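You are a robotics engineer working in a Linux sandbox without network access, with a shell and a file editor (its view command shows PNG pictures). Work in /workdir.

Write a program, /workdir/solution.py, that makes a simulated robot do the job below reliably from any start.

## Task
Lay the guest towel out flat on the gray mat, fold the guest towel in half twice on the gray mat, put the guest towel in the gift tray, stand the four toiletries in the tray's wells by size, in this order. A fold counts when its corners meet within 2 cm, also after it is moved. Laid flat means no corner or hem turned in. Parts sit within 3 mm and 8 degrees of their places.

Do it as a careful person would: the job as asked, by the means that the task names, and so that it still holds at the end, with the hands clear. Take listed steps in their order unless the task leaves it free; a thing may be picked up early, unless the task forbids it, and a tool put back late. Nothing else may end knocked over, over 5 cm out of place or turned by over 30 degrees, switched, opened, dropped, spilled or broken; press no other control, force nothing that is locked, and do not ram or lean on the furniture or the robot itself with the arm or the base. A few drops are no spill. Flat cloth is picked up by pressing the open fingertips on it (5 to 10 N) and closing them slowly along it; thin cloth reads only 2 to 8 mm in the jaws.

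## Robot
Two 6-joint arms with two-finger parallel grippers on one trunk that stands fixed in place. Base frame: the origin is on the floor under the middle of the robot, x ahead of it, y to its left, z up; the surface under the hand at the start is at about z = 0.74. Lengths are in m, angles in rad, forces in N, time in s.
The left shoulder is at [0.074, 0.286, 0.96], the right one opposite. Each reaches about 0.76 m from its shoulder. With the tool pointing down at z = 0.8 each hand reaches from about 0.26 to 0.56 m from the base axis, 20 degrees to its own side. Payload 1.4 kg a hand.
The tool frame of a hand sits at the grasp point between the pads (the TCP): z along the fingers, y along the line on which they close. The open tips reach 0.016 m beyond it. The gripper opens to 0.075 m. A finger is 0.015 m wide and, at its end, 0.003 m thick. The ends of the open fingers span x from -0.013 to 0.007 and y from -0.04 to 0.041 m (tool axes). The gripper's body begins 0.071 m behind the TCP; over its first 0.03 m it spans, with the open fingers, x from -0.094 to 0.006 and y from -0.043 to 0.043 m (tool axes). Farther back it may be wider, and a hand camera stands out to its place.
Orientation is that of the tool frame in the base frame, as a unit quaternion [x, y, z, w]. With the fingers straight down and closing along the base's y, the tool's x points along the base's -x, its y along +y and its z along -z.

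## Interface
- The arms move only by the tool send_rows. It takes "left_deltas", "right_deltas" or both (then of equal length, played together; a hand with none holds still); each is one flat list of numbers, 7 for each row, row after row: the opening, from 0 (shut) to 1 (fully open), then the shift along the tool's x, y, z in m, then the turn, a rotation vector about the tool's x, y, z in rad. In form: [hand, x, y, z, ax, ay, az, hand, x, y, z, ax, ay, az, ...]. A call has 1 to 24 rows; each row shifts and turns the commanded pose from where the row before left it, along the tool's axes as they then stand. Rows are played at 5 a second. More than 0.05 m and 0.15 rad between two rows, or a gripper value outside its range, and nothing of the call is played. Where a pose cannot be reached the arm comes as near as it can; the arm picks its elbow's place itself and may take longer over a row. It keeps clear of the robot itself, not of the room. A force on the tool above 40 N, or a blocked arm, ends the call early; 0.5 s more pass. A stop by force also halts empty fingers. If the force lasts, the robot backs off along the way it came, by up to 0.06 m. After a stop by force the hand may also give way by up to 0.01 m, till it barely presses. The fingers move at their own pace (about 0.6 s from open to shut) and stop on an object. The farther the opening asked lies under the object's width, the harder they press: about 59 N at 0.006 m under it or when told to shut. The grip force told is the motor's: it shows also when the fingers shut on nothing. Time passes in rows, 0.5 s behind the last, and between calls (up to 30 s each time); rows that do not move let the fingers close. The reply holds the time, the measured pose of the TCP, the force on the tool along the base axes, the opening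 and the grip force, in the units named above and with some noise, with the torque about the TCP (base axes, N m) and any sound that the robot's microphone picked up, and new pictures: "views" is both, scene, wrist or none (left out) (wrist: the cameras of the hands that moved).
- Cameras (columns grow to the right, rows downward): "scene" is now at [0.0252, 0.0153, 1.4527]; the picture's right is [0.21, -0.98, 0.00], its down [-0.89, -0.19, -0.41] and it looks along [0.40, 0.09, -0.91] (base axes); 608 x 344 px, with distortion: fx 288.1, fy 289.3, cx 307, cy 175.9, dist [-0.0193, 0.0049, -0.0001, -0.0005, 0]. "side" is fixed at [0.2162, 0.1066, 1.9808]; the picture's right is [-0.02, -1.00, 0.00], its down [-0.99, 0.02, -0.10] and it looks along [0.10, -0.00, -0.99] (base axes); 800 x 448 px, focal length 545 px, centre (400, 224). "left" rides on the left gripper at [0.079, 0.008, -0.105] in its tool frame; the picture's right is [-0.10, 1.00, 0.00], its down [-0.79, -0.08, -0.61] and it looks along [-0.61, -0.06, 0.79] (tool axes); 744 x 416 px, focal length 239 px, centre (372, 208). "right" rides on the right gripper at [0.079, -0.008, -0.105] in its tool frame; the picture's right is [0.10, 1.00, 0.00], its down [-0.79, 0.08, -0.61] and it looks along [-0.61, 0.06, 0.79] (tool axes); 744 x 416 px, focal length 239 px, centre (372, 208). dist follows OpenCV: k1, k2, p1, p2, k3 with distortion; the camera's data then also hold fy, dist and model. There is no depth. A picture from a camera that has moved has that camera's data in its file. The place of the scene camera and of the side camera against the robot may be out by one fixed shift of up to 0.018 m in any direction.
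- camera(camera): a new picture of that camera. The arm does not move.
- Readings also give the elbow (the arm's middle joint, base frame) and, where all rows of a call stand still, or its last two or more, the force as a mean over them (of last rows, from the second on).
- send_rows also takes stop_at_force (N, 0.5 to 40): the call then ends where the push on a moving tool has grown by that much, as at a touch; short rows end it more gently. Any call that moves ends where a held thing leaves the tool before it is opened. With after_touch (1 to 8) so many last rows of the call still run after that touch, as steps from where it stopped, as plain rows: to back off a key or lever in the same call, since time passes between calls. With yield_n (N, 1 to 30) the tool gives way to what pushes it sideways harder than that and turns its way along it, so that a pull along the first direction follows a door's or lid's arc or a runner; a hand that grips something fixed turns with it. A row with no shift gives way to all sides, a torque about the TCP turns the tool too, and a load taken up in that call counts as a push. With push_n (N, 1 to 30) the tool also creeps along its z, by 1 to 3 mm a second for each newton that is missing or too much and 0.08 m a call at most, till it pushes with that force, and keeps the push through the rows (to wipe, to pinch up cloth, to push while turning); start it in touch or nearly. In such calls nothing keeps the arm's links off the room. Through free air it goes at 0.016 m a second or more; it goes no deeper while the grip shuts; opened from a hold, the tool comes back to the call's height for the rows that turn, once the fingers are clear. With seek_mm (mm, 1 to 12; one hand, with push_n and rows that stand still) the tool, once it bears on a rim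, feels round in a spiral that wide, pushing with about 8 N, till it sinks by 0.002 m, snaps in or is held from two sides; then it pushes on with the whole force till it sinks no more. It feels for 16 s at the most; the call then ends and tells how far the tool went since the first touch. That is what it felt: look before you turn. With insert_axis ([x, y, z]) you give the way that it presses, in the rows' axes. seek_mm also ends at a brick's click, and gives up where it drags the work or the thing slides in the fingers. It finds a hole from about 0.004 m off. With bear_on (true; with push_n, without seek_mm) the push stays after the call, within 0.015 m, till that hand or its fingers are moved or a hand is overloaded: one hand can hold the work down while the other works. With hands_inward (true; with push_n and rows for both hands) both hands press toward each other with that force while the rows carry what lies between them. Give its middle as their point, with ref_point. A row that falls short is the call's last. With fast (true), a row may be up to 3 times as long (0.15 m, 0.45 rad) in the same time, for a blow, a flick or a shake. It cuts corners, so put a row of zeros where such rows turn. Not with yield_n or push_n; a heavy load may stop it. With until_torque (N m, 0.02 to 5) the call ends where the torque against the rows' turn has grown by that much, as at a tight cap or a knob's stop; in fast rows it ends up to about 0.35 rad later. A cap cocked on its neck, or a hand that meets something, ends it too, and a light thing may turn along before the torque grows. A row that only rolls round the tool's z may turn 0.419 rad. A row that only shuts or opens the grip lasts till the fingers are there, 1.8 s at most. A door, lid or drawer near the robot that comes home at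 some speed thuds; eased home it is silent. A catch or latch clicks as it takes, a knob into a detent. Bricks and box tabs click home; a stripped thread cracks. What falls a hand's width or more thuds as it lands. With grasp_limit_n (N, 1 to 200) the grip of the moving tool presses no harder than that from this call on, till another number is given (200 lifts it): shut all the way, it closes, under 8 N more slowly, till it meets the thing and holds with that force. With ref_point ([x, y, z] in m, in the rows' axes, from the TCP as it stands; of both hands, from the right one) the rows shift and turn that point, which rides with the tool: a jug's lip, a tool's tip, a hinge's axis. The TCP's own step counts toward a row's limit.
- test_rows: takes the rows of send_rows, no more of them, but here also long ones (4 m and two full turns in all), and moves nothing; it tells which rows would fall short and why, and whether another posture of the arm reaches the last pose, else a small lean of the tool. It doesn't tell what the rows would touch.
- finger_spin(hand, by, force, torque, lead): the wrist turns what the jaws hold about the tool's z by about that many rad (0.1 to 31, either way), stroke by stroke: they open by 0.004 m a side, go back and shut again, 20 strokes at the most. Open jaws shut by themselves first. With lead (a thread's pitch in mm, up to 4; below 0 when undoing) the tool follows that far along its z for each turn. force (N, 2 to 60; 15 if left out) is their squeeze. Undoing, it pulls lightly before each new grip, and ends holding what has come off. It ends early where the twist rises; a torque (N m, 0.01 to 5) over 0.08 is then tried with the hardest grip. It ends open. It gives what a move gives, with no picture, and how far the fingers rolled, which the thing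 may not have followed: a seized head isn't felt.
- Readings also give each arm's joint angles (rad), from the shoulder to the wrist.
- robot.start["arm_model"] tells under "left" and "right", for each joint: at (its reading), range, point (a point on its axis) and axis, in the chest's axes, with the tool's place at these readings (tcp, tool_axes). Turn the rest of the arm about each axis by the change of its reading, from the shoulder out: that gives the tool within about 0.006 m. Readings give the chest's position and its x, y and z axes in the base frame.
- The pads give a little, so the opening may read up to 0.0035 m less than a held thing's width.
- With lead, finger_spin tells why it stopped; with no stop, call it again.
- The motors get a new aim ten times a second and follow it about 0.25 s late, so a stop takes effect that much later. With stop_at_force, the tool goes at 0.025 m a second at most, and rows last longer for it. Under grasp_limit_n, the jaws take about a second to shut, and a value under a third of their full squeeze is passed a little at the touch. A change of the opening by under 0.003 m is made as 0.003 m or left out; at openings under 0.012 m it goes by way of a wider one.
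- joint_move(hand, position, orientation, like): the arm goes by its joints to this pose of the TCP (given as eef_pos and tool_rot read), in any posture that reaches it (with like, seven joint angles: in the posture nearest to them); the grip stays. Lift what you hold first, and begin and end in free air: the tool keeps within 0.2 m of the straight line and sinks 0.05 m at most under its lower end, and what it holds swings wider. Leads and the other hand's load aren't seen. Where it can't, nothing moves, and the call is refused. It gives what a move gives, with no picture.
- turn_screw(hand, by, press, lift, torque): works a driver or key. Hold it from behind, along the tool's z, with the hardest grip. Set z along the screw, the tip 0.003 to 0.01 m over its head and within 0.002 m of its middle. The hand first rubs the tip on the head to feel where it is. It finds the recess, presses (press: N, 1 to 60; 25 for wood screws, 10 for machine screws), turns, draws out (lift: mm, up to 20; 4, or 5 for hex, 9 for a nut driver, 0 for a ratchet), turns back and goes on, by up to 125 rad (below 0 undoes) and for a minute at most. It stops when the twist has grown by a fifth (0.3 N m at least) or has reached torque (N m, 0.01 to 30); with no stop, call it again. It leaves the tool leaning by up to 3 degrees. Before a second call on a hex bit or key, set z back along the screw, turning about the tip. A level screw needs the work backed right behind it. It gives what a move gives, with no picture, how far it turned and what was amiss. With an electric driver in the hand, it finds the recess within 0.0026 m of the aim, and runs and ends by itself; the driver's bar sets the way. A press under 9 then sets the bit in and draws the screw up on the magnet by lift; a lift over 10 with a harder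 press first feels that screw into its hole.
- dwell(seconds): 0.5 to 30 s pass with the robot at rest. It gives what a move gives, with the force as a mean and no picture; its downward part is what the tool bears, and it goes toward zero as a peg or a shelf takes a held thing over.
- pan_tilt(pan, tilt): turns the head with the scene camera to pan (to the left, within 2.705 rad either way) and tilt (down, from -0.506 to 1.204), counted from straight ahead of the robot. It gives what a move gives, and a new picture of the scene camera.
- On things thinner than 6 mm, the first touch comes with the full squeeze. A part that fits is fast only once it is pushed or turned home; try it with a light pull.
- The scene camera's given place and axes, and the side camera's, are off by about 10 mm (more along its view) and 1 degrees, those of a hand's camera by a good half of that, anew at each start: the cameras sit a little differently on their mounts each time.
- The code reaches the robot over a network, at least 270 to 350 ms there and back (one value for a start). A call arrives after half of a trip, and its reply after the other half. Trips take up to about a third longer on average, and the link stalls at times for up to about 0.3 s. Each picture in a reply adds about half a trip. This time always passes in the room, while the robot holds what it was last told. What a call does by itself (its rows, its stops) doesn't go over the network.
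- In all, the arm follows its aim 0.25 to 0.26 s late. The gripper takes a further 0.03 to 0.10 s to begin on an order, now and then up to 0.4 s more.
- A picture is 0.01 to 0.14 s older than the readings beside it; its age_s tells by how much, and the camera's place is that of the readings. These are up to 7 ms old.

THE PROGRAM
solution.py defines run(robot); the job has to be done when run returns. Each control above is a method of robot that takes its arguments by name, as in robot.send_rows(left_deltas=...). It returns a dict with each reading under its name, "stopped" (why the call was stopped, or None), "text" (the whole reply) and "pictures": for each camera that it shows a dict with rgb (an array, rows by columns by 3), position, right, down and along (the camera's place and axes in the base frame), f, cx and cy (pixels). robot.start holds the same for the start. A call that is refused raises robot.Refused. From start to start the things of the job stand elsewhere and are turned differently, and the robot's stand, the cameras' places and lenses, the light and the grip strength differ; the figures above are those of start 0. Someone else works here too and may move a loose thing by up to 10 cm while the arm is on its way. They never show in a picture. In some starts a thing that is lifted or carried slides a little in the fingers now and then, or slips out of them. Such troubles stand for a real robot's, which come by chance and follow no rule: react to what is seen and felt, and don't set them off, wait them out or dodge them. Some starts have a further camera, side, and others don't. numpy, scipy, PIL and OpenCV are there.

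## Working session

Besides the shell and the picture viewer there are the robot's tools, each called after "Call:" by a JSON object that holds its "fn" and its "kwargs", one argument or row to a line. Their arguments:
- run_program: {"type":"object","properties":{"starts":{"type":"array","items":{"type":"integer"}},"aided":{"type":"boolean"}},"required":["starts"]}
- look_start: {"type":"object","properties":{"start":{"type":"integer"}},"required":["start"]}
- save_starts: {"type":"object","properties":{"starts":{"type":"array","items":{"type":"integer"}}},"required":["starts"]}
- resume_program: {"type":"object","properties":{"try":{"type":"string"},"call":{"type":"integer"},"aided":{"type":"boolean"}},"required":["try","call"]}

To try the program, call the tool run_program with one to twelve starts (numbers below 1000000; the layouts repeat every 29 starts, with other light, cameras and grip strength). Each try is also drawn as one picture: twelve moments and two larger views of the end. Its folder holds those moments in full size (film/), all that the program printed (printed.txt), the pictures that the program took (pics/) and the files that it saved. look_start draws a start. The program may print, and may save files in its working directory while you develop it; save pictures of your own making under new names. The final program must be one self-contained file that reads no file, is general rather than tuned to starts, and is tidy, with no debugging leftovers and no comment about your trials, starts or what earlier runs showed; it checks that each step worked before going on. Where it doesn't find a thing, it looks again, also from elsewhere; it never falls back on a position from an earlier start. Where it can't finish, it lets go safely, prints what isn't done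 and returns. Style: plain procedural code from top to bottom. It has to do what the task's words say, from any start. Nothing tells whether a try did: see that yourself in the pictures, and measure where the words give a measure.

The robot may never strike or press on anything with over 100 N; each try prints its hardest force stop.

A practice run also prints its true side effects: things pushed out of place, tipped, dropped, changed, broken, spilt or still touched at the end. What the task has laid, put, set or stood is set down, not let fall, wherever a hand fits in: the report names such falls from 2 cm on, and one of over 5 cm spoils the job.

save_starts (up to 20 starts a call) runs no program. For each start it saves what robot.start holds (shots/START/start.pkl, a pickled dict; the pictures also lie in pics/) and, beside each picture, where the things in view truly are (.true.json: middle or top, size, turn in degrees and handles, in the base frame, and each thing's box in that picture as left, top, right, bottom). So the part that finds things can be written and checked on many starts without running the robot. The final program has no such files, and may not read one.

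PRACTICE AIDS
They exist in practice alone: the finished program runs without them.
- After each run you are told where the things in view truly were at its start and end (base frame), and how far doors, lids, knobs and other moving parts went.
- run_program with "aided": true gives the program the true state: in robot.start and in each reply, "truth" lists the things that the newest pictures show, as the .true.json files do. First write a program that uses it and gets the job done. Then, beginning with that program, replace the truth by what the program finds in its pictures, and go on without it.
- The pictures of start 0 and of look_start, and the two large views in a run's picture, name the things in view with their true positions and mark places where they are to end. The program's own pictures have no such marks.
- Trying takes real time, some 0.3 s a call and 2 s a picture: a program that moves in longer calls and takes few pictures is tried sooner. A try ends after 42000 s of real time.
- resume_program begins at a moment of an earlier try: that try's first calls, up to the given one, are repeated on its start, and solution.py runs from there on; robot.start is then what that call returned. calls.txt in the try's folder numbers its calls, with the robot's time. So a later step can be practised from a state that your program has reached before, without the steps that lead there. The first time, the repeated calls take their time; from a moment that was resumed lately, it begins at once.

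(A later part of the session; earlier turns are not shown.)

```bash
cd /workdir && cat src/h_cloth.py
```

```text
# ---------------------------------------------------------------- gripping cloth

DEPTH, INSET, LAYER = 0.026, 0.02, 0.0036
DICE = np.random.default_rng(0)
TURNS = np.stack(np.meshgrid(np.linspace(-1, 1, 9), np.arange(-18, 19) * 0.05, [0, 0.2, 0.45]), -1).reshape(-1, 3)


def clamp(edge_at, inward, side, depth=DEPTH, layers=1, play=0.3, floor=MAT_TOP):
    """A grip on an edge: one fingertip pins the cloth, on this side of the yaw, and the other scoops the edge up."""
    rise = LAYER * layers
    return dict(spot=edge_at + inward * depth, inward=inward, side=side, depth=depth, layers=layers, rise=rise, floor=floor,
                yaw=heading(inward) - side * np.pi / 2, tilt=0.0, play=play, kind="clamp", jaw=min(depth + 0.01 + 0.6 * rise, JAW))


def landing(edge_at, inward, side, depth=DEPTH, layers=1, floor=MAT_TOP, play=0.3):
    """A grip as it sets its edge down: only the pinning fingertip touches."""
    return {**clamp(edge_at, inward, side, depth, layers, play, floor), "kind": "landing"}


def nip(outer, inward, side, jaw, floor):
    """A grip on all four layers from above: both fingertips draw them up into a ridge."""
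    return {**clamp(outer, inward, side, jaw / 2, 4, 0.1, floor), "kind": "nip", "jaw": jaw}


def clamp_pose(grip, jaw, yaw, tilt, lean):
    """The fingertips' middle and the hand's angles when a grip has closed to this opening."""
    jaw = jaw * (grip["kind"] != "nip")
    cant = {"clamp": np.arcsin(grip["rise"] / max(jaw, 0.008 + 1.1 * grip["rise"])), "landing": -0.12, "nip": 0.0}[grip["kind"]] - lean
    place = grip["spot"] - grip["side"] * left_of(ray(yaw)) * jaw * np.cos(cant)[..., None] / 2
    height = grip["floor"] + grip["rise"] - jaw * np.sin(cant) / 2 + 0.005 * np.abs(np.sin(tilt))
    return at(place, height), np.stack([yaw, grip["side"] * cant, tilt], -1)


def clamp_step(grip, jaw, shift, rows=1):
    tip, angles = clamp_pose(grip, max(jaw, 0.004 + grip["rise"]), *grip["turn"])
    return tip_step(tip + shift, grip_axes(angles), jaw, rows)


def fit_turn(hand, grip):
    """Choose the yaw, tilt and lean that reach and room allow for a grip; returns their cost."""
    def lack_of(turns):
        lack = 0.0
        for jaw in (grip["jaw"], 0.004 + grip["rise"]):
            tip, angles = clamp_pose(grip, jaw, *turns.T)
            axes = grip_axes(angles)
            pressed = tip - axes[..., 2] * TIP - UP * 0.006
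            lack = lack + shortfall(hand, tip, axes, jaw) + np.maximum(0.5 - reach_margin(hand, pressed, axes) / 0.09, 0)
        return lack
    allowed = ((TURNS[:, 2] == 0) | (grip["kind"] == "landing")) & (np.abs(TURNS[:, 1]) < (0.31 if grip["layers"] > 2 else 1))
    changes = TURNS[allowed] * [grip["play"], 1, 1] - [0, grip["tilt"], 0]
    options = changes + [grip["yaw"], grip["tilt"], 0]
    grip["turn"], cost = cheapest(options, length(changes * [2, 1, 0.8]), lack_of)
    return cost


def holding(hand, least=0.0008):
    return state["jaw"][hand] == 0 and grip_width(hand) > least


def press(hand, force, rows):
    """Let the fingertips sink till they bear on what is under them."""
    down = {"insert_axis": (-state["aim"][hand][1][2]).tolist()} if abs(aimed_angles(hand)[2]) > 0.15 else {}
    move({hand: [step(rows=rows)]}, push_n=force, **down)
    for _ in range(4):
        if state["reply"][hand + "_ft_force"][2] < 5:
            move({hand: [step(state["aim"][hand][0] - UP * 0.003), step(rows=2)]})


def lift_off(hand):
    move({hand: [step(state["aim"][hand][0] + UP * 0.02, rows=2), air_step(hand, aimed_tip(hand) + UP * 0.07, aimed_angles(hand), rows=2)]})


def slide(spot, shift, spin=0.0):
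    """Press on the cloth with the open fingertips and push it along, turning it about them."""
    options, level = [], ground(spot) + 0.004
    for hand in HANDS:
        wish = np.array([(bearing(hand, spot) + bearing(hand, spot + shift) - spin) / 2, 0.0, 0.0])
        angles, cost = eased(hand, at(spot, level), wish, JAW)
        last, more = eased(hand, at(spot + shift, level), angles + [spin, 0, 0], JAW)
        options.append((cost + more + 3 * (abs(angles[1]) + abs(last[1])) + length(spot - arm_base(hand)), hand, angles, last))
    cost, hand, angles, last = min(options, key=lambda option: option[0])
    log("slide", hand, round(cost, 2), spot, shift, spin, angles, last)
    park([other for other in HANDS if other != hand])
    if cost < 16 and travel({hand: (at(spot, level + 0.055), angles)}, JAW):
        press(hand, 6.5, 20)
        move({hand: [tip_step(aimed_tip(hand) + at(shift, 0.0), grip_axes(last)), step(rows=2)]}, 0.012, push_n=6.5)
        lift_off(hand)


def take(grips, rim, squeeze=200):
    """Grip the cloth where it lies as the rim tells, scooping deeper with each try; returns whether the hands hold it."""
    park([h for h in HANDS if h not in grips and not holding(h)])
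    for least in (0.0022, 0.0016, 0.0012):
        if max(fit_turn(h, grip) for h, grip in grips.items()) > 14:
            return False
        poses = {h: clamp_pose(grip, grip["jaw"], *grip["turn"]) for h, grip in grips.items()}
        if not travel({h: (tip + UP * 0.06, angles) for h, (tip, angles) in poses.items()}, JAW, "wrist"):
            return False
        shifts, over, closing = {}, {}, {}
        for hand, grip in grips.items():
            stack = grip["floor"] + grip["rise"] - ground(grip["spot"])
            shifts[hand] = drift(seen(hand), rim, grip["spot"], 0.06 + 4 * stack, grip["floor"] + grip["rise"])
            log("drift", hand, shifts[hand], grip["turn"], grip["spot"])
            if shifts[hand] is None or fit_turn(hand, {**grip, "spot": grip["spot"] + shifts[hand]}) > 16:
                return False
            over[hand] = clamp_step(grip, grip["jaw"], at(shifts[hand], 0.007 + 0.65 * stack), 3)
        if not move({h: [leg] for h, leg in over.items()}):
            return False
        settle({h: leg[:2] for h, leg in over.items()}, 0.002, 2)
        for hand, grip in grips.items():
            press(hand, grip.get("force", 6.5), 8 + int((grip["floor"] + grip["rise"] - ground(grip["spot"])) / 0.004))
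            tip, angles = poses[hand]
            log("down", hand, fingertip(hand) - tip - at(shifts[hand], 0.0), grip_angles(measured(hand)[1]), state["reply"][hand + "_ft_force"])
            sunk = aimed_tip(hand) - tip + at(-0.008 * ray(angles[0]) * np.sin(angles[2]), 0.001 - 0.002 * ramp(length(tip[:2] - arm_base(hand)), 0.22, 0.32))
            closing[hand] = [clamp_step(grip, jaw, sunk) for jaw in np.arange(grip["jaw"], 0.0085 + grip["rise"], -0.004)]
            closing[hand] += [clamp_step(grip, 0.0, sunk + UP * 0.0003 * k) for k in range(4)]
        if grip["kind"] == "nip":
            move({hand: [step(jaw=0.026, rows=8)]}, push_n=8.0, grasp_limit_n=200)
            move({hand: [step(jaw=0.0, rows=3), step(rows=3)]}, views=DEV_VIEWS, grasp_limit_n=squeeze)
        else:
            move({h: legs[:-4] for h, legs in closing.items()}, grasp_limit_n=200)
            move({h: legs[-4:] for h, legs in closing.items()}, views=DEV_VIEWS, grasp_limit_n=squeeze)
        for hand, grip in grips.items():
            if state["jaw"][hand] > 0 or state["reply"][hand + "_finger_force"] < min(25, 0.6 * squeeze):
                move({hand: [step(jaw=0.0), step(rows=2)]})
                log("squeeze", state["reply"][hand + "_finger_force"])
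            log("closed", hand, fingertip(hand) - clamp_pose(grip, 0.004 + grip["rise"], *grip["turn"])[0] - at(shifts[hand], 0.0), grip_width(hand), state["reply"][hand + "_ft_force"])
            if holding(hand, least):
                grip["spot"] = grip["spot"] + shifts[hand]
            else:
                move({hand: [step(jaw=grip["jaw"], rows=4)]})
                grip["rise"] += 0.0018
        grips = {h: grip for h, grip in grips.items() if not holding(h)}
        if not grips:
            return True
    return False


def carry(tracks, speed=0.035, views=None):
    """Lead gripping hands along their tracks (fingertip place and wished angles); returns whether they still hold."""
    paths, before = {h: [] for h in tracks}, {h: (aimed_tip(h), aimed_angles(h)) for h in tracks}
    for stops in zip(*tracks.values()):
        after = {h: (tip, unwound(h, tip, wish)) for h, (tip, wish) in zip(tracks, stops)}
        count = 1 + int(max(length(after[h][0] - before[h][0]) for h in tracks) / (2.01 * speed + 0.02))
        for hand in tracks:
            paths[hand] += [air_step(hand, *(a + (b - a) * k / count for a, b in zip(before[hand], after[hand])))
                            for k in range(1, count + 1)]
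        before = after
    return move(paths, speed, views) and all(holding(h) for h in tracks)


def hover(grip, back, height, cant):
    """A track's stop over a grip's place, so far toward the cloth's body, with the fingers leaning that way."""
    yaw, tilt, lean = grip["turn"]
    return at(grip["spot"] + grip["inward"] * back, grip["floor"] + height), (yaw, grip["side"] * (cant - 1.5 * lean), tilt)


def laying(grip, hang, drag):
    """The track that brushes hanging cloth down, so that it lies flat behind its edge when that has come to a grip's place."""
    stops = [(hang + drag + 0.01, hang + 0.04, 0.15), (hang + drag - 0.025, hang, 0.25),
             (hang + drag - 0.08, hang - 0.045, 0.3), (0.025, 0.028 + grip["rise"], 0.3)]
    return [hover(grip, *stop) for stop in stops]


def steady_tilt(hand, grip, track_of):
    """Give a grip the tilt that also serves the track that goes with it; returns what the two cost."""
    fit_turn(hand, grip)
    grip["tilt"] = grip["turn"][1]
    for tip, (yaw, cant, _) in track_of(grip):
        grip["tilt"] = eased(hand, tip, (yaw, cant, grip["tilt"]), 0.008)[0][2]
    cost = fit_turn(hand, grip)
    return cost + 0.5 * abs(grip["turn"][1]) + max(eased(hand, tip, wish, 0.008)[1] for tip, wish in track_of(grip))


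def poise(grips, height=0.012):
    """Bring the held edges to rest so high over their places, in the posture in which they are set down."""
    over = {h: clamp_step(grip, 0.0, UP * height, 2) for h, grip in grips.items()}
    move({h: [leg] for h, leg in over.items()})
    settle({h: leg[:2] for h, leg in over.items()})


def set_down(grips, height=0.012, brush=0.0):
    """From their poise: pin the held edges, let them unroll, brush over them so far, and lift the hands off."""
    paths = {}
    for hand, grip in grips.items():
        (aim_p, aim_R), (p, R, _, _) = state["aim"][hand], clamp_step(grip, 0.0, UP * height)
        log("set", hand, measured(hand)[0] - p, grip["spot"], grip["turn"])
        off, twist = aim_p - p - UP * 0.002, aim_R @ R.T
        legs = [clamp_step(grip, 0.0, off, 4)]
        legs += [clamp_step(grip, jaw, off) for jaw in np.linspace(0.008 + grip["rise"], grip["jaw"], 8)]
        legs += [clamp_step(grip, grip["jaw"], off + UP * z, 2) for z in (0.0, V["brush"])]
        tip, angles = clamp_pose(grip, grip["jaw"], *grip["turn"])
        tip = tip + off - at(grip["inward"] * brush, 0.0)
        paths[hand] = [step(p, twist @ R, jaw, rows) for p, R, jaw, rows in legs]
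        paths[hand] += [air_step(hand, tip + UP * z, angles, grip["jaw"], rows) for z, rows in ((V["brush"], 1 + int(brush / 0.01)), (0.04, 2), (0.07, 2))]
    move(paths)


def slip_out(hand, end, drop, slope, widen):
    """Lower the slanted fingers so far, raise the upper one, and draw them out from under the edge that they hold."""
    p, R = state["aim"][hand]
    log("slip", fingertip(hand) - at(end["spot"], end["floor"]), grip_angles(measured(hand)[1]), grip_width(hand))
    jaw, loose = grip_width(hand) + widen, p - UP * drop + R[:, 1] * np.sign(R[2, 1]) * widen / 2
    move({hand: [step(p - UP * drop, rows=3), step(loose, jaw=jaw, rows=3), step(rows=2)]}, views=DEV_VIEWS)
    tw("opened")
    p = loose + at(-end["inward"], slope) * (end["depth"] + 0.025)
    move({hand: [step(p, rows=9), air_step(hand, p + R[:, 2] * TIP + UP * 0.05, aimed_angles(hand) * [1, 0.5, 1], jaw + 0.02, 3)]})


def stroke(hand, start, end, height):
    """Draw the trailing fingertips from one place to another, just above the cloth, which pushes humps out of it."""
    lying = landing(end, unit(start - end), 1 if np.cos(heading(end - start) + np.pi / 2 - bearing(hand, end)) > 0 else -1, 0.0)
    lying["turn"] = np.array([lying["yaw"], 0.0, 0.0])
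    run = length(start - end)
    if travel({hand: hover(lying, run, height + 0.035, 0.3)}, 0.008):
        over = air_step(hand, *hover(lying, run, height + 0.008, 0.3), rows=3)
        move({hand: [over]})
        settle({hand: over[:2]})
        move({hand: [air_step(hand, *hover(lying, back, height, 0.3), rows=2) for back in np.linspace(run, 0, 5)]})
        log("stroked", fingertip(hand)[2] - MAT_TOP)
        move({hand: [air_step(hand, *hover(lying, 0.0, height + 0.05, 0.15))]})


def open_hands(hands):
    for hand in hands:
        if state["jaw"][hand] == 0:
            move({hand: [air_step(hand, aimed_tip(hand) + UP * z, aimed_angles(hand), 0.04, 3) for z in (0.0, 0.06)]})


def let_go():
    """Trail whatever cloth the hands hold down onto the mat, and open them."""
    held = [h for h in HANDS if holding(h) and aimed_tip(h)[2] > 0.82]
    open_hands([h for h in HANDS if h not in held])
    if held:
        park([h for h in HANDS if h not in held])
        first = {"left": 0.15 if len(held) > 1 else -0.03, "right": -0.15 if len(held) > 1 else -0.08}
        carry({h: [(at(from_frame(stop, state["place"]), z), aimed_angles(h) * [1, 0, 0])
                   for stop, z in (([0.14, first[h]], 0.95), ([0.02, SIDE[h] * 0.15], 0.77))] for h in held})
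        open_hands(held)


# ---------------------------------------------------------------- laying the towel flat

def room_around(points):
    """How far these places on the mat are from all that stands on it."""
    return np.min([box_distance(in_frame(points, pose), half) - rounding for pose, half, rounding, _ in state["solids"].values()], 0)


def hem_clamp(place, hand):
    return clamp(from_frame([0.0, SIDE[hand] * (LONG / 2 - INSET)], place), ray(place[2]), -1)


def work_place():
    """Where the flat towel lies best for both hands: the middle of its near hem, and the heading across it."""
    mat, options = state["mat"], []
    near = max(0.014 - MAT[0], 0.255 - mat[0])
    for v in np.arange(-0.15, MAT[1] - LONG / 2 - 0.02, 0.01):
        place = np.append(from_frame([near, v], mat), mat[2])
        room = room_around(from_frame(box_points([0, -LONG / 2, 0], [SHORT, LONG / 2, 0], (9, 9, 1))[:, :2], place)).min()
        if room > 0.025 and len(options) < 8:
            far = turned_over(hem_clamp(place, "right"), from_frame([SHORT / 2 + 0.022, -LONG / 2], place), -left_of(ray(mat[2])), INSET + 0.01, DEPTH)
            cost = fit_turn("right", hem_clamp(place, "right")) + fit_turn("right", far)
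            cost += fit_turn("left", clamp(from_frame([0.09, -LONG / 2], place), left_of(ray(mat[2])), 1, 0.035, 2, 0.15))
            options.append((cost - 8 * min(room, 0.045) + 2 * v, place))
< truncated lines 266-296 >
...at runs back from it."""
    along = tip["on"] if onward else tip["back"]
    grip = clamp(tip["at"] + along * inset, left_of(along) * (1 if onward else -1), side, depth, play=0.45)
    return {**grip, "inset": inset, "corner": tip["at"], "onward": onward}


def free_corner(rim, shown, away, chance):
    """A grip for the left hand on what looks most like a free corner, far from a place; chance varies the choice."""
    options = []
    for tip in tips(rim, shown):
        looks = 0.8 * abs(tip["angle"] - 1.57) - 8 * length(tip["at"] - away) + 3 * tip["at"][0] + chance * DICE.random()
        for side in (1, -1):
            grip = corner_clamp(tip, False, side)
            options.append((looks + 0.3 * fit_turn("left", grip) + 0.3 * (side > 0), grip))
    cost, grip = min(options, key=lambda option: option[0], default=(np.inf, None))
    return grip if cost < 1.5 + chance else None


def anchor_for(middle):
    """Where a swung corner is best put down: well away from the heap, on its near right, and handy for the right hand."""
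    place = state["place"]
    spots = from_frame(plan_grid(0.015, (0.0, -LONG / 2 - 0.06), (0.11, 0.0)).reshape(-1, 2), place)
    far, room = length(spots - middle), room_around(spots)
    cost = 6 * np.abs(spots[:, 0] - middle[0] + 0.09) + 30 * np.maximum(0.295 - far, 0) + 1.5 * np.maximum(far - 0.32, 0)
    cost += 15 * np.maximum(0.045 - room, 0) + 10 * (room < 0.025) + 6 * np.maximum(length(spots - arm_base("right")) - 0.54, 0)
    best = np.argsort(cost)[:8]
    cost = cost[best] + [0.6 * fit_turn("right", clamp(spot + [0.0, INSET], ray(place[2]), -1)) for spot in spots[best]]
    return np.append(spots[best[cost.argmin()]], place[2] + 0.2)


def swing(grip, middle, low):
    """Open the heap by the held corner, which ends within the right hand's reach; returns where, or None.

    Low, the corner peels the heap open over its far side; otherwise the towel is hung up and trailed out."""
    top = from_frame([0.13, LONG / 2 + 0.07], state["place"])
    anchor = anchor_for(middle if low else top)
    end = landing(from_frame([INSET, 0.0], anchor), left_of(ray(anchor[2])), -grip["side"] if low else 1, play=0.9)
    log("anchor", anchor, anchor[:2] - middle, fit_turn("left", end), end["turn"])
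    start, first, last = aimed_tip("left")[:2], aimed_angles("left")[0], unwound("left", end["spot"], end["turn"])[0]
    if low:
        out, over = middle[0] + 0.09, min(anchor[1], middle[1] - 0.28)
        stops = [((start + [out, start[1] - 0.03]) / 2, 0.075), ([out, start[1] - 0.04], 0.1), ([out - 0.01, (start[1] + over) / 2 - 0.03], 0.1),
                 ([out - 0.04, over], 0.1), (from_frame([0.05, -0.005], anchor), 0.08)]
        yaws = np.linspace(first, last, 6)
    else:
        stops = [(start + (top - start) * run, z) for run, z in ((0.2, 0.14), (0.5, 0.26), (0.8, 0.37))] + [(top, 0.46)] * 6
        stops += [(top + (end["spot"] - top) * run, z) for run, z in ((0.06, 0.405), (0.26, 0.305), (0.55, 0.18), (0.85, 0.07))]
        yaws = [first, (first + bearing("left", start)) / 2] + [bearing("left", xy) for xy, _ in stops[1:-1]] + [last]
    track = [(at(xy, CLOTH_TOP + z), (yaw, 0.0, 3.2 * max(z - 0.11, 0))) for (xy, z), yaw in zip([(start, 0.035)] + stops, yaws)]
    if not carry({"left": track + [hover(end, 0.01, 0.025, 0.2)]}, 0.03):
        return None
    move({"left": [clamp_step(end, 0.0, UP * 0.012, 3)]})
    set_down({"left": end})
    return anchor[:2]


def hem_pairs(rim, shown, corner):
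    """Pairs of the rim's tips, in the rim's order, each with a doubt that they end a long hem.

    Where a corner is known to lie, its hems may still be gathered into pleats."""
    found, pairs = tips(rim, shown), []

    def run(a, b):
        return (b["index"] - a["index"]) % len(rim) * 0.002

    def short_hem(a, b):
        square = max(a["angle"], b["angle"]) < 1.95
        return square and 0.2 < length(b["at"] - a["at"]) < SHORT + 0.01 and 0.225 < run(a, b) < SHORT + 0.028 and bow(rim, a["at"], b["at"]) < 0.03
    for a in found:
        for b in found:
            chord = b["at"] - a["at"]
            known = corner is not None and min(length(tip["at"] - corner) for tip in (a, b)) < 0.07
            if 0.13 < length(chord) < LONG + 0.07 and run(a, b) < 0.5 and (known or not short_hem(a, b)):
                beside = any(short_hem(c, a) or short_hem(b, c) for c in found)
                doubt = 4 * sum(max(tip["angle"] - 1.85, 0) for tip in (a, b)) - 0.7 * beside + (-0.5 if known else 0.9 * (corner is not None))
                doubt += (3 if known else 6 if beside else 20) * max(0.3 - run(a, b), 0)
                doubt += 12 * max(run(a, b) - 0.41, 0) + 15 * max(length(chord) - LONG, 0)
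                aligned = a["on"] @ unit(chord), -b["back"] @ unit(chord)
                doubt += 4 * (1 - max(aligned))
                doubt += sum(4 * max(2.1 - c["angle"], 0) for c in found if 0 < run(a, c) < run(a, b))
                bulge = ((a["at"] - np.roll(rim, -a["index"], 0)[:int(run(a, b) / 0.002)]) @ left_of(unit(chord))).max()
                crossing = min(aligned) > 0.96 and max(a["angle"], b["angle"]) < 1.9 and 0.315 < length(chord) < LONG + 0.01
                pairs.append((min(doubt + 25 * max(bulge - 0.05, 0), 0.6 if crossing else np.inf), a, b))
    return pairs


def hem_grips(rim, a, b, near, inset, doubled):
    """Grips for both hands on the hem between two tips; on doubled cloth they take the top layer alone."""
    clean = bow(rim, a["at"], b["at"]) < 0.025 and length(a["at"] - b["at"]) > LONG - 0.04
    grips = {}
    for hand, tip in (("right", b if near else a), ("left", a if near else b)):
        wide = clean and not doubled and (tip["angle"] < 1.62 or hand == "right")
        grips[hand] = corner_clamp(tip, tip is a, -1 if near else 1, inset if wide else INSET, 0.034 if doubled else DEPTH)
        if doubled:
            grips[hand].update(rise=V["thin"], floor=MAT_TOP + 2 * LAYER - V["thin"])
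    return grips


def helpful_shift(rim, grips):
    """A shift of the towel that brings grips within the hands' reach and room, or None."""
    shifts = np.array([[0, 5], [0, -5], [-5, 0], [4, 0], [-4, 6], [-4, -6], [4, 6], [0, 10], [0, -10], [-9, 0], [-7, 9], [-7, -9]]) / 100
    for shift in shifts:
        if room_around(rim + shift).min() > min(room_around(rim).min(), 0.03) - 0.002 and (rim + shift)[:, 0].min() > 0.2:
            if all(fit_turn(h, {**grip, "spot": grip["spot"] + 0.8 * shift}) < 5 for h, grip in grips.items()):
                return shift
    return None


def long_hem(rim, shown, corner, far_doubt, inset, doubled):
    """Grips for both hands on what looks like the corners of a long hem, or None, and the shift that the towel needs for them.

    A far doubt below zero doubts near hems."""
    pairs = [(doubt + max(far_doubt * np.sign(b["at"][1] - a["at"][1]), 0), a, b) for doubt, a, b in hem_pairs(rim, shown, corner)]
    beyond = []
    for doubt, a, b in sorted((pair for pair in pairs if pair[0] < max(1.5, far_doubt - 0.5)), key=lambda pair: pair[0])[:4]:
        run = unit(b["at"] - a["at"])[1]
        for near in [run < 0] + [run >= 0] * int(abs(run) < 0.45):
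            grips = hem_grips(rim, a, b, near, inset, doubled)
            cost = sum(fit_turn(h, grip) for h, grip in grips.items())
            log("pair", true_pair(a["at"], b["at"]), round(doubt, 2), round(cost, 2), length(a["at"] - b["at"]), [g["inset"] for g in grips.values()], a["angle"], b["angle"])
            if cost < 10:
                return grips, None
            beyond.append(grips)
    for grips in beyond[:2]:
        shift = helpful_shift(rim, grips)
        if shift is not None:
            return grips, shift
    return None, None


def draw_along(rim, shift):
    """Shift a crumpled towel by its leading side, so that the rest follows."""
    spots, within = depths(rim)
    offsets = spots - rim.mean(0)
    slide(spots[np.argmax(offsets @ unit(shift) - 0.5 * np.abs(offsets @ left_of(unit(shift))) + 4 * np.minimum(within, 0.035)
                          - 2 * np.maximum(0.27 - spots[:, 0] - min(shift[0], 0), 0) + 2 * np.minimum(room_around(spots + shift), 0.06))], shift)


def take_anew(hand, grips):
    """Find a corner that has shifted in the hand's own picture, and grip it there."""
    grip = grips[hand]
    if not travel({hand: (at(grip["spot"], 0.82), grip["turn"] * [1, 0, 0] + [0, 0, grip["turn"][1]])}, JAW, "wrist"):
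        return False
    rim, shown = outline(seen(hand), grip["corner"], 0.11, 0.002)
    near = [] if rim is None else [tip for tip in tips(rim, shown) if length(tip["at"] - grip["corner"]) < 0.06]
    log("anew", hand, len(near))
    if near:
        grips[hand] = corner_clamp(min(near, key=lambda tip: tip["angle"]), grip["onward"], grip["side"], grip["inset"])
    return bool(near) and take({hand: grips[hand]}, rim)


def take_both(grips, rim):
    """Grip a hem with both hands; where its ends lie close, the left one first draws its end out of the right one's way."""
    def taken(hands):
        return take({h: grips[h] for h in hands}, rim) or all(holding(h) or take_anew(h, grips) for h in hands)
    apart = grips["left"]["spot"] - grips["right"]["spot"]
    if length(apart) > 0.25:
        return taken(HANDS)
    if not taken(["left"]):
        return False
    tip, angles = aimed_tip("left"), aimed_angles("left") * [1, 0, 1]
    aside = tip[:2] + unit(unit(apart) + [0, 1]) * (0.27 - length(apart))
    return carry({"left": [(tip + UP * 0.025, angles), (at(aside, 0.79), angles)]}, 0.03) and taken(["right"])


def spread(held):
    """With a long hem in both hands: hang the towel, draw the hem taut, and lay the towel down toward the robot."""
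    place, hang, lifts = state["place"], SHORT - DEPTH, {}
    sideways = {h: SIDE[h] * (LONG / 2 - grip["inset"] - 0.001) for h, grip in held.items()}
    for hand, grip in held.items():
        start, first = aimed_tip(hand), aimed_angles(hand) * [1, 0, 1]
        top, wish = from_frame([0.1, sideways[hand] - SIDE[hand] * 0.018], place), np.array([place[2] + np.pi / 2, 0, first[2]])
        lifts[hand] = [(at(start[:2] + (top - start[:2]) * run - grip["inward"] * back, max(MAT_TOP + z, start[2])), first + (wish - first) * run)
                       for run, back, z in ((0.0, 0.01, 0.025), (0.4, 0.035, 0.07), (0.8, 0.02, 0.18), (1, 0.0, 0.29), (1, 0.0, 0.29))]
    if not carry(lifts, 0.035, DEV_SCENE):
        return False
    sideways = {h: sideways[h] - SIDE[h] * 0.018 for h in HANDS}
    for stage in range(7):
        if stage:
            sideways = {h: sideways[h] + (SIDE[h] * 0.009 if stage < 3 else 0.018 * (h == "left")) for h in HANDS}
            move({h: [air_step(h, at(from_frame([0.1, sideways[h]], place), lift[-1][0][2]), lift[-1][1], rows=2), step()]
                  for h, lift in lifts.items()})
        lacking = sideways["left"] - sideways["right"] - length(fingertip("left") - fingertip("right"))
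        log("stretch", stage, lacking)
        if lacking > (0.014 if stage < 2 else 0.008) or not all(holding(h) for h in HANDS):
            sideways = {h: sideways[h] - SIDE[h] * max(lacking / 2 - 0.003, 0) for h in HANDS}
            break
    tw("hung1")
    grips = {h: landing(from_frame([0.0, sideways[h]], place), ray(place[2]), -1) for h in HANDS}
    for drag in (0.05, 0.035, 0.02, 0.005):
        costs = [steady_tilt(h, grip, lambda grip: laying(grip, hang, drag)) for h, grip in grips.items()]
        if max(costs) < 10:
            break
    log("spread", lacking, drag, costs, [g["turn"] for g in grips.values()])
    tracks = {h: laying(grip, hang, drag) for h, grip in grips.items()}
    if not carry({h: track[:1] * 4 + track[1:] for h, track in tracks.items()}, 0.028):
        return False
    poise(grips)
    set_down(grips)
    return True


def lay_flat(lies):
    """Open the towel out until it lies flat at the work place; returns its rim, or None. It lies "heaped", "doubled" or "anyhow"."""
    best, spreads, stalled, swings, shifts, misses, corner = 0.0, 0, 0, 0, 0, 0, None
    for attempt in range(45):
        rim, shown = towel_outline()
        tw("look")
        uneven, opened, middle = unevenness(rim, shown, np.array([SHORT, LONG])), area(rim) / (LONG * SHORT), rim.mean(0)
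        astray = np.abs(in_frame(middle, state["place"]) - [SHORT / 2, 0]).max()
        log("uneven", uneven, opened, lies, spreads, stalled, round(astray, 3))
        if uneven.max() < 1 and astray < 0.04 and box_distance(in_frame(rim, state["mat"]), MAT).max() < 0.002:
            return rim
        if out_of_time():
            break
        if misses > 2 or (room_around(rim) < -0.005).mean() > 0.35:
            fetch(rim)
            let_go()
            lies, misses, corner = "anyhow", 0, None
            continue
        if lies == "heaped" and not attempt:
            anchor = anchor_for(middle)[:2]
            crowded = max(0.3 - length(anchor - middle), 0) + max(0.055 - room_around(anchor), 0)
            if crowded > 0.02:
                slide(middle, ray(state["place"][2] + np.pi / 2) * min(crowded + 0.01, 0.09))
                continue
        if opened > best + 0.03:
            best, stalled = opened, 0
        doubled = lies == "doubled" and opened < 0.62 and not swings
        if doubled:
            far_doubt = 2.0 if spreads else -2.0
        elif not spreads:
            far_doubt = 3.0 if lies == "heaped" and swings == 1 else 0.3
        else:
            far_doubt = -0.8 if stalled % 2 or opened < 0.6 and not stalled else 0.5
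        promising = opened > 0.42 and stalled < 2 + doubled + 3 * ramp(opened, 0.6, 0.9) and (swings or lies != "heaped" or opened > 0.68)
        grips, shift = long_hem(rim, shown, corner, far_doubt, 0.045 + 0.02 * (stalled > 1), doubled) if promising else (None, None)
        if shift is not None and shifts < 2:
            draw_along(rim, shift)
            shifts, corner = shifts + 1, None if corner is None else corner + shift
            continue
        if grips and shift is None:
            done = take_both(grips, rim) and spread(grips)
            spreads, stalled, corner = spreads + done, stalled + 1, None if done or stalled else corner
            if not done and holding("left") and not holding("right") and aimed_tip("left")[2] > 0.82:
                log("LOST")
                open_hands(["right"])
                park(["right"])
                corner = swing(grips["left"], middle, False)
                best, spreads, swings = 0.0, 0, swings + 1
        else:
            grip = free_corner(rim, shown, middle if corner is None else corner, 0.7 * (attempt > 1))
            corner = swing(grip, middle, lies == "heaped" and not swings) if grip and take({"left": grip}, rim) else None
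            done = corner is not None
            best, spreads, swings = 0.0, 0, swings + done
        shifts, misses = 0, 0 if done else misses + 1
        if not done:
            log("MISS")
            let_go()
    return None
```

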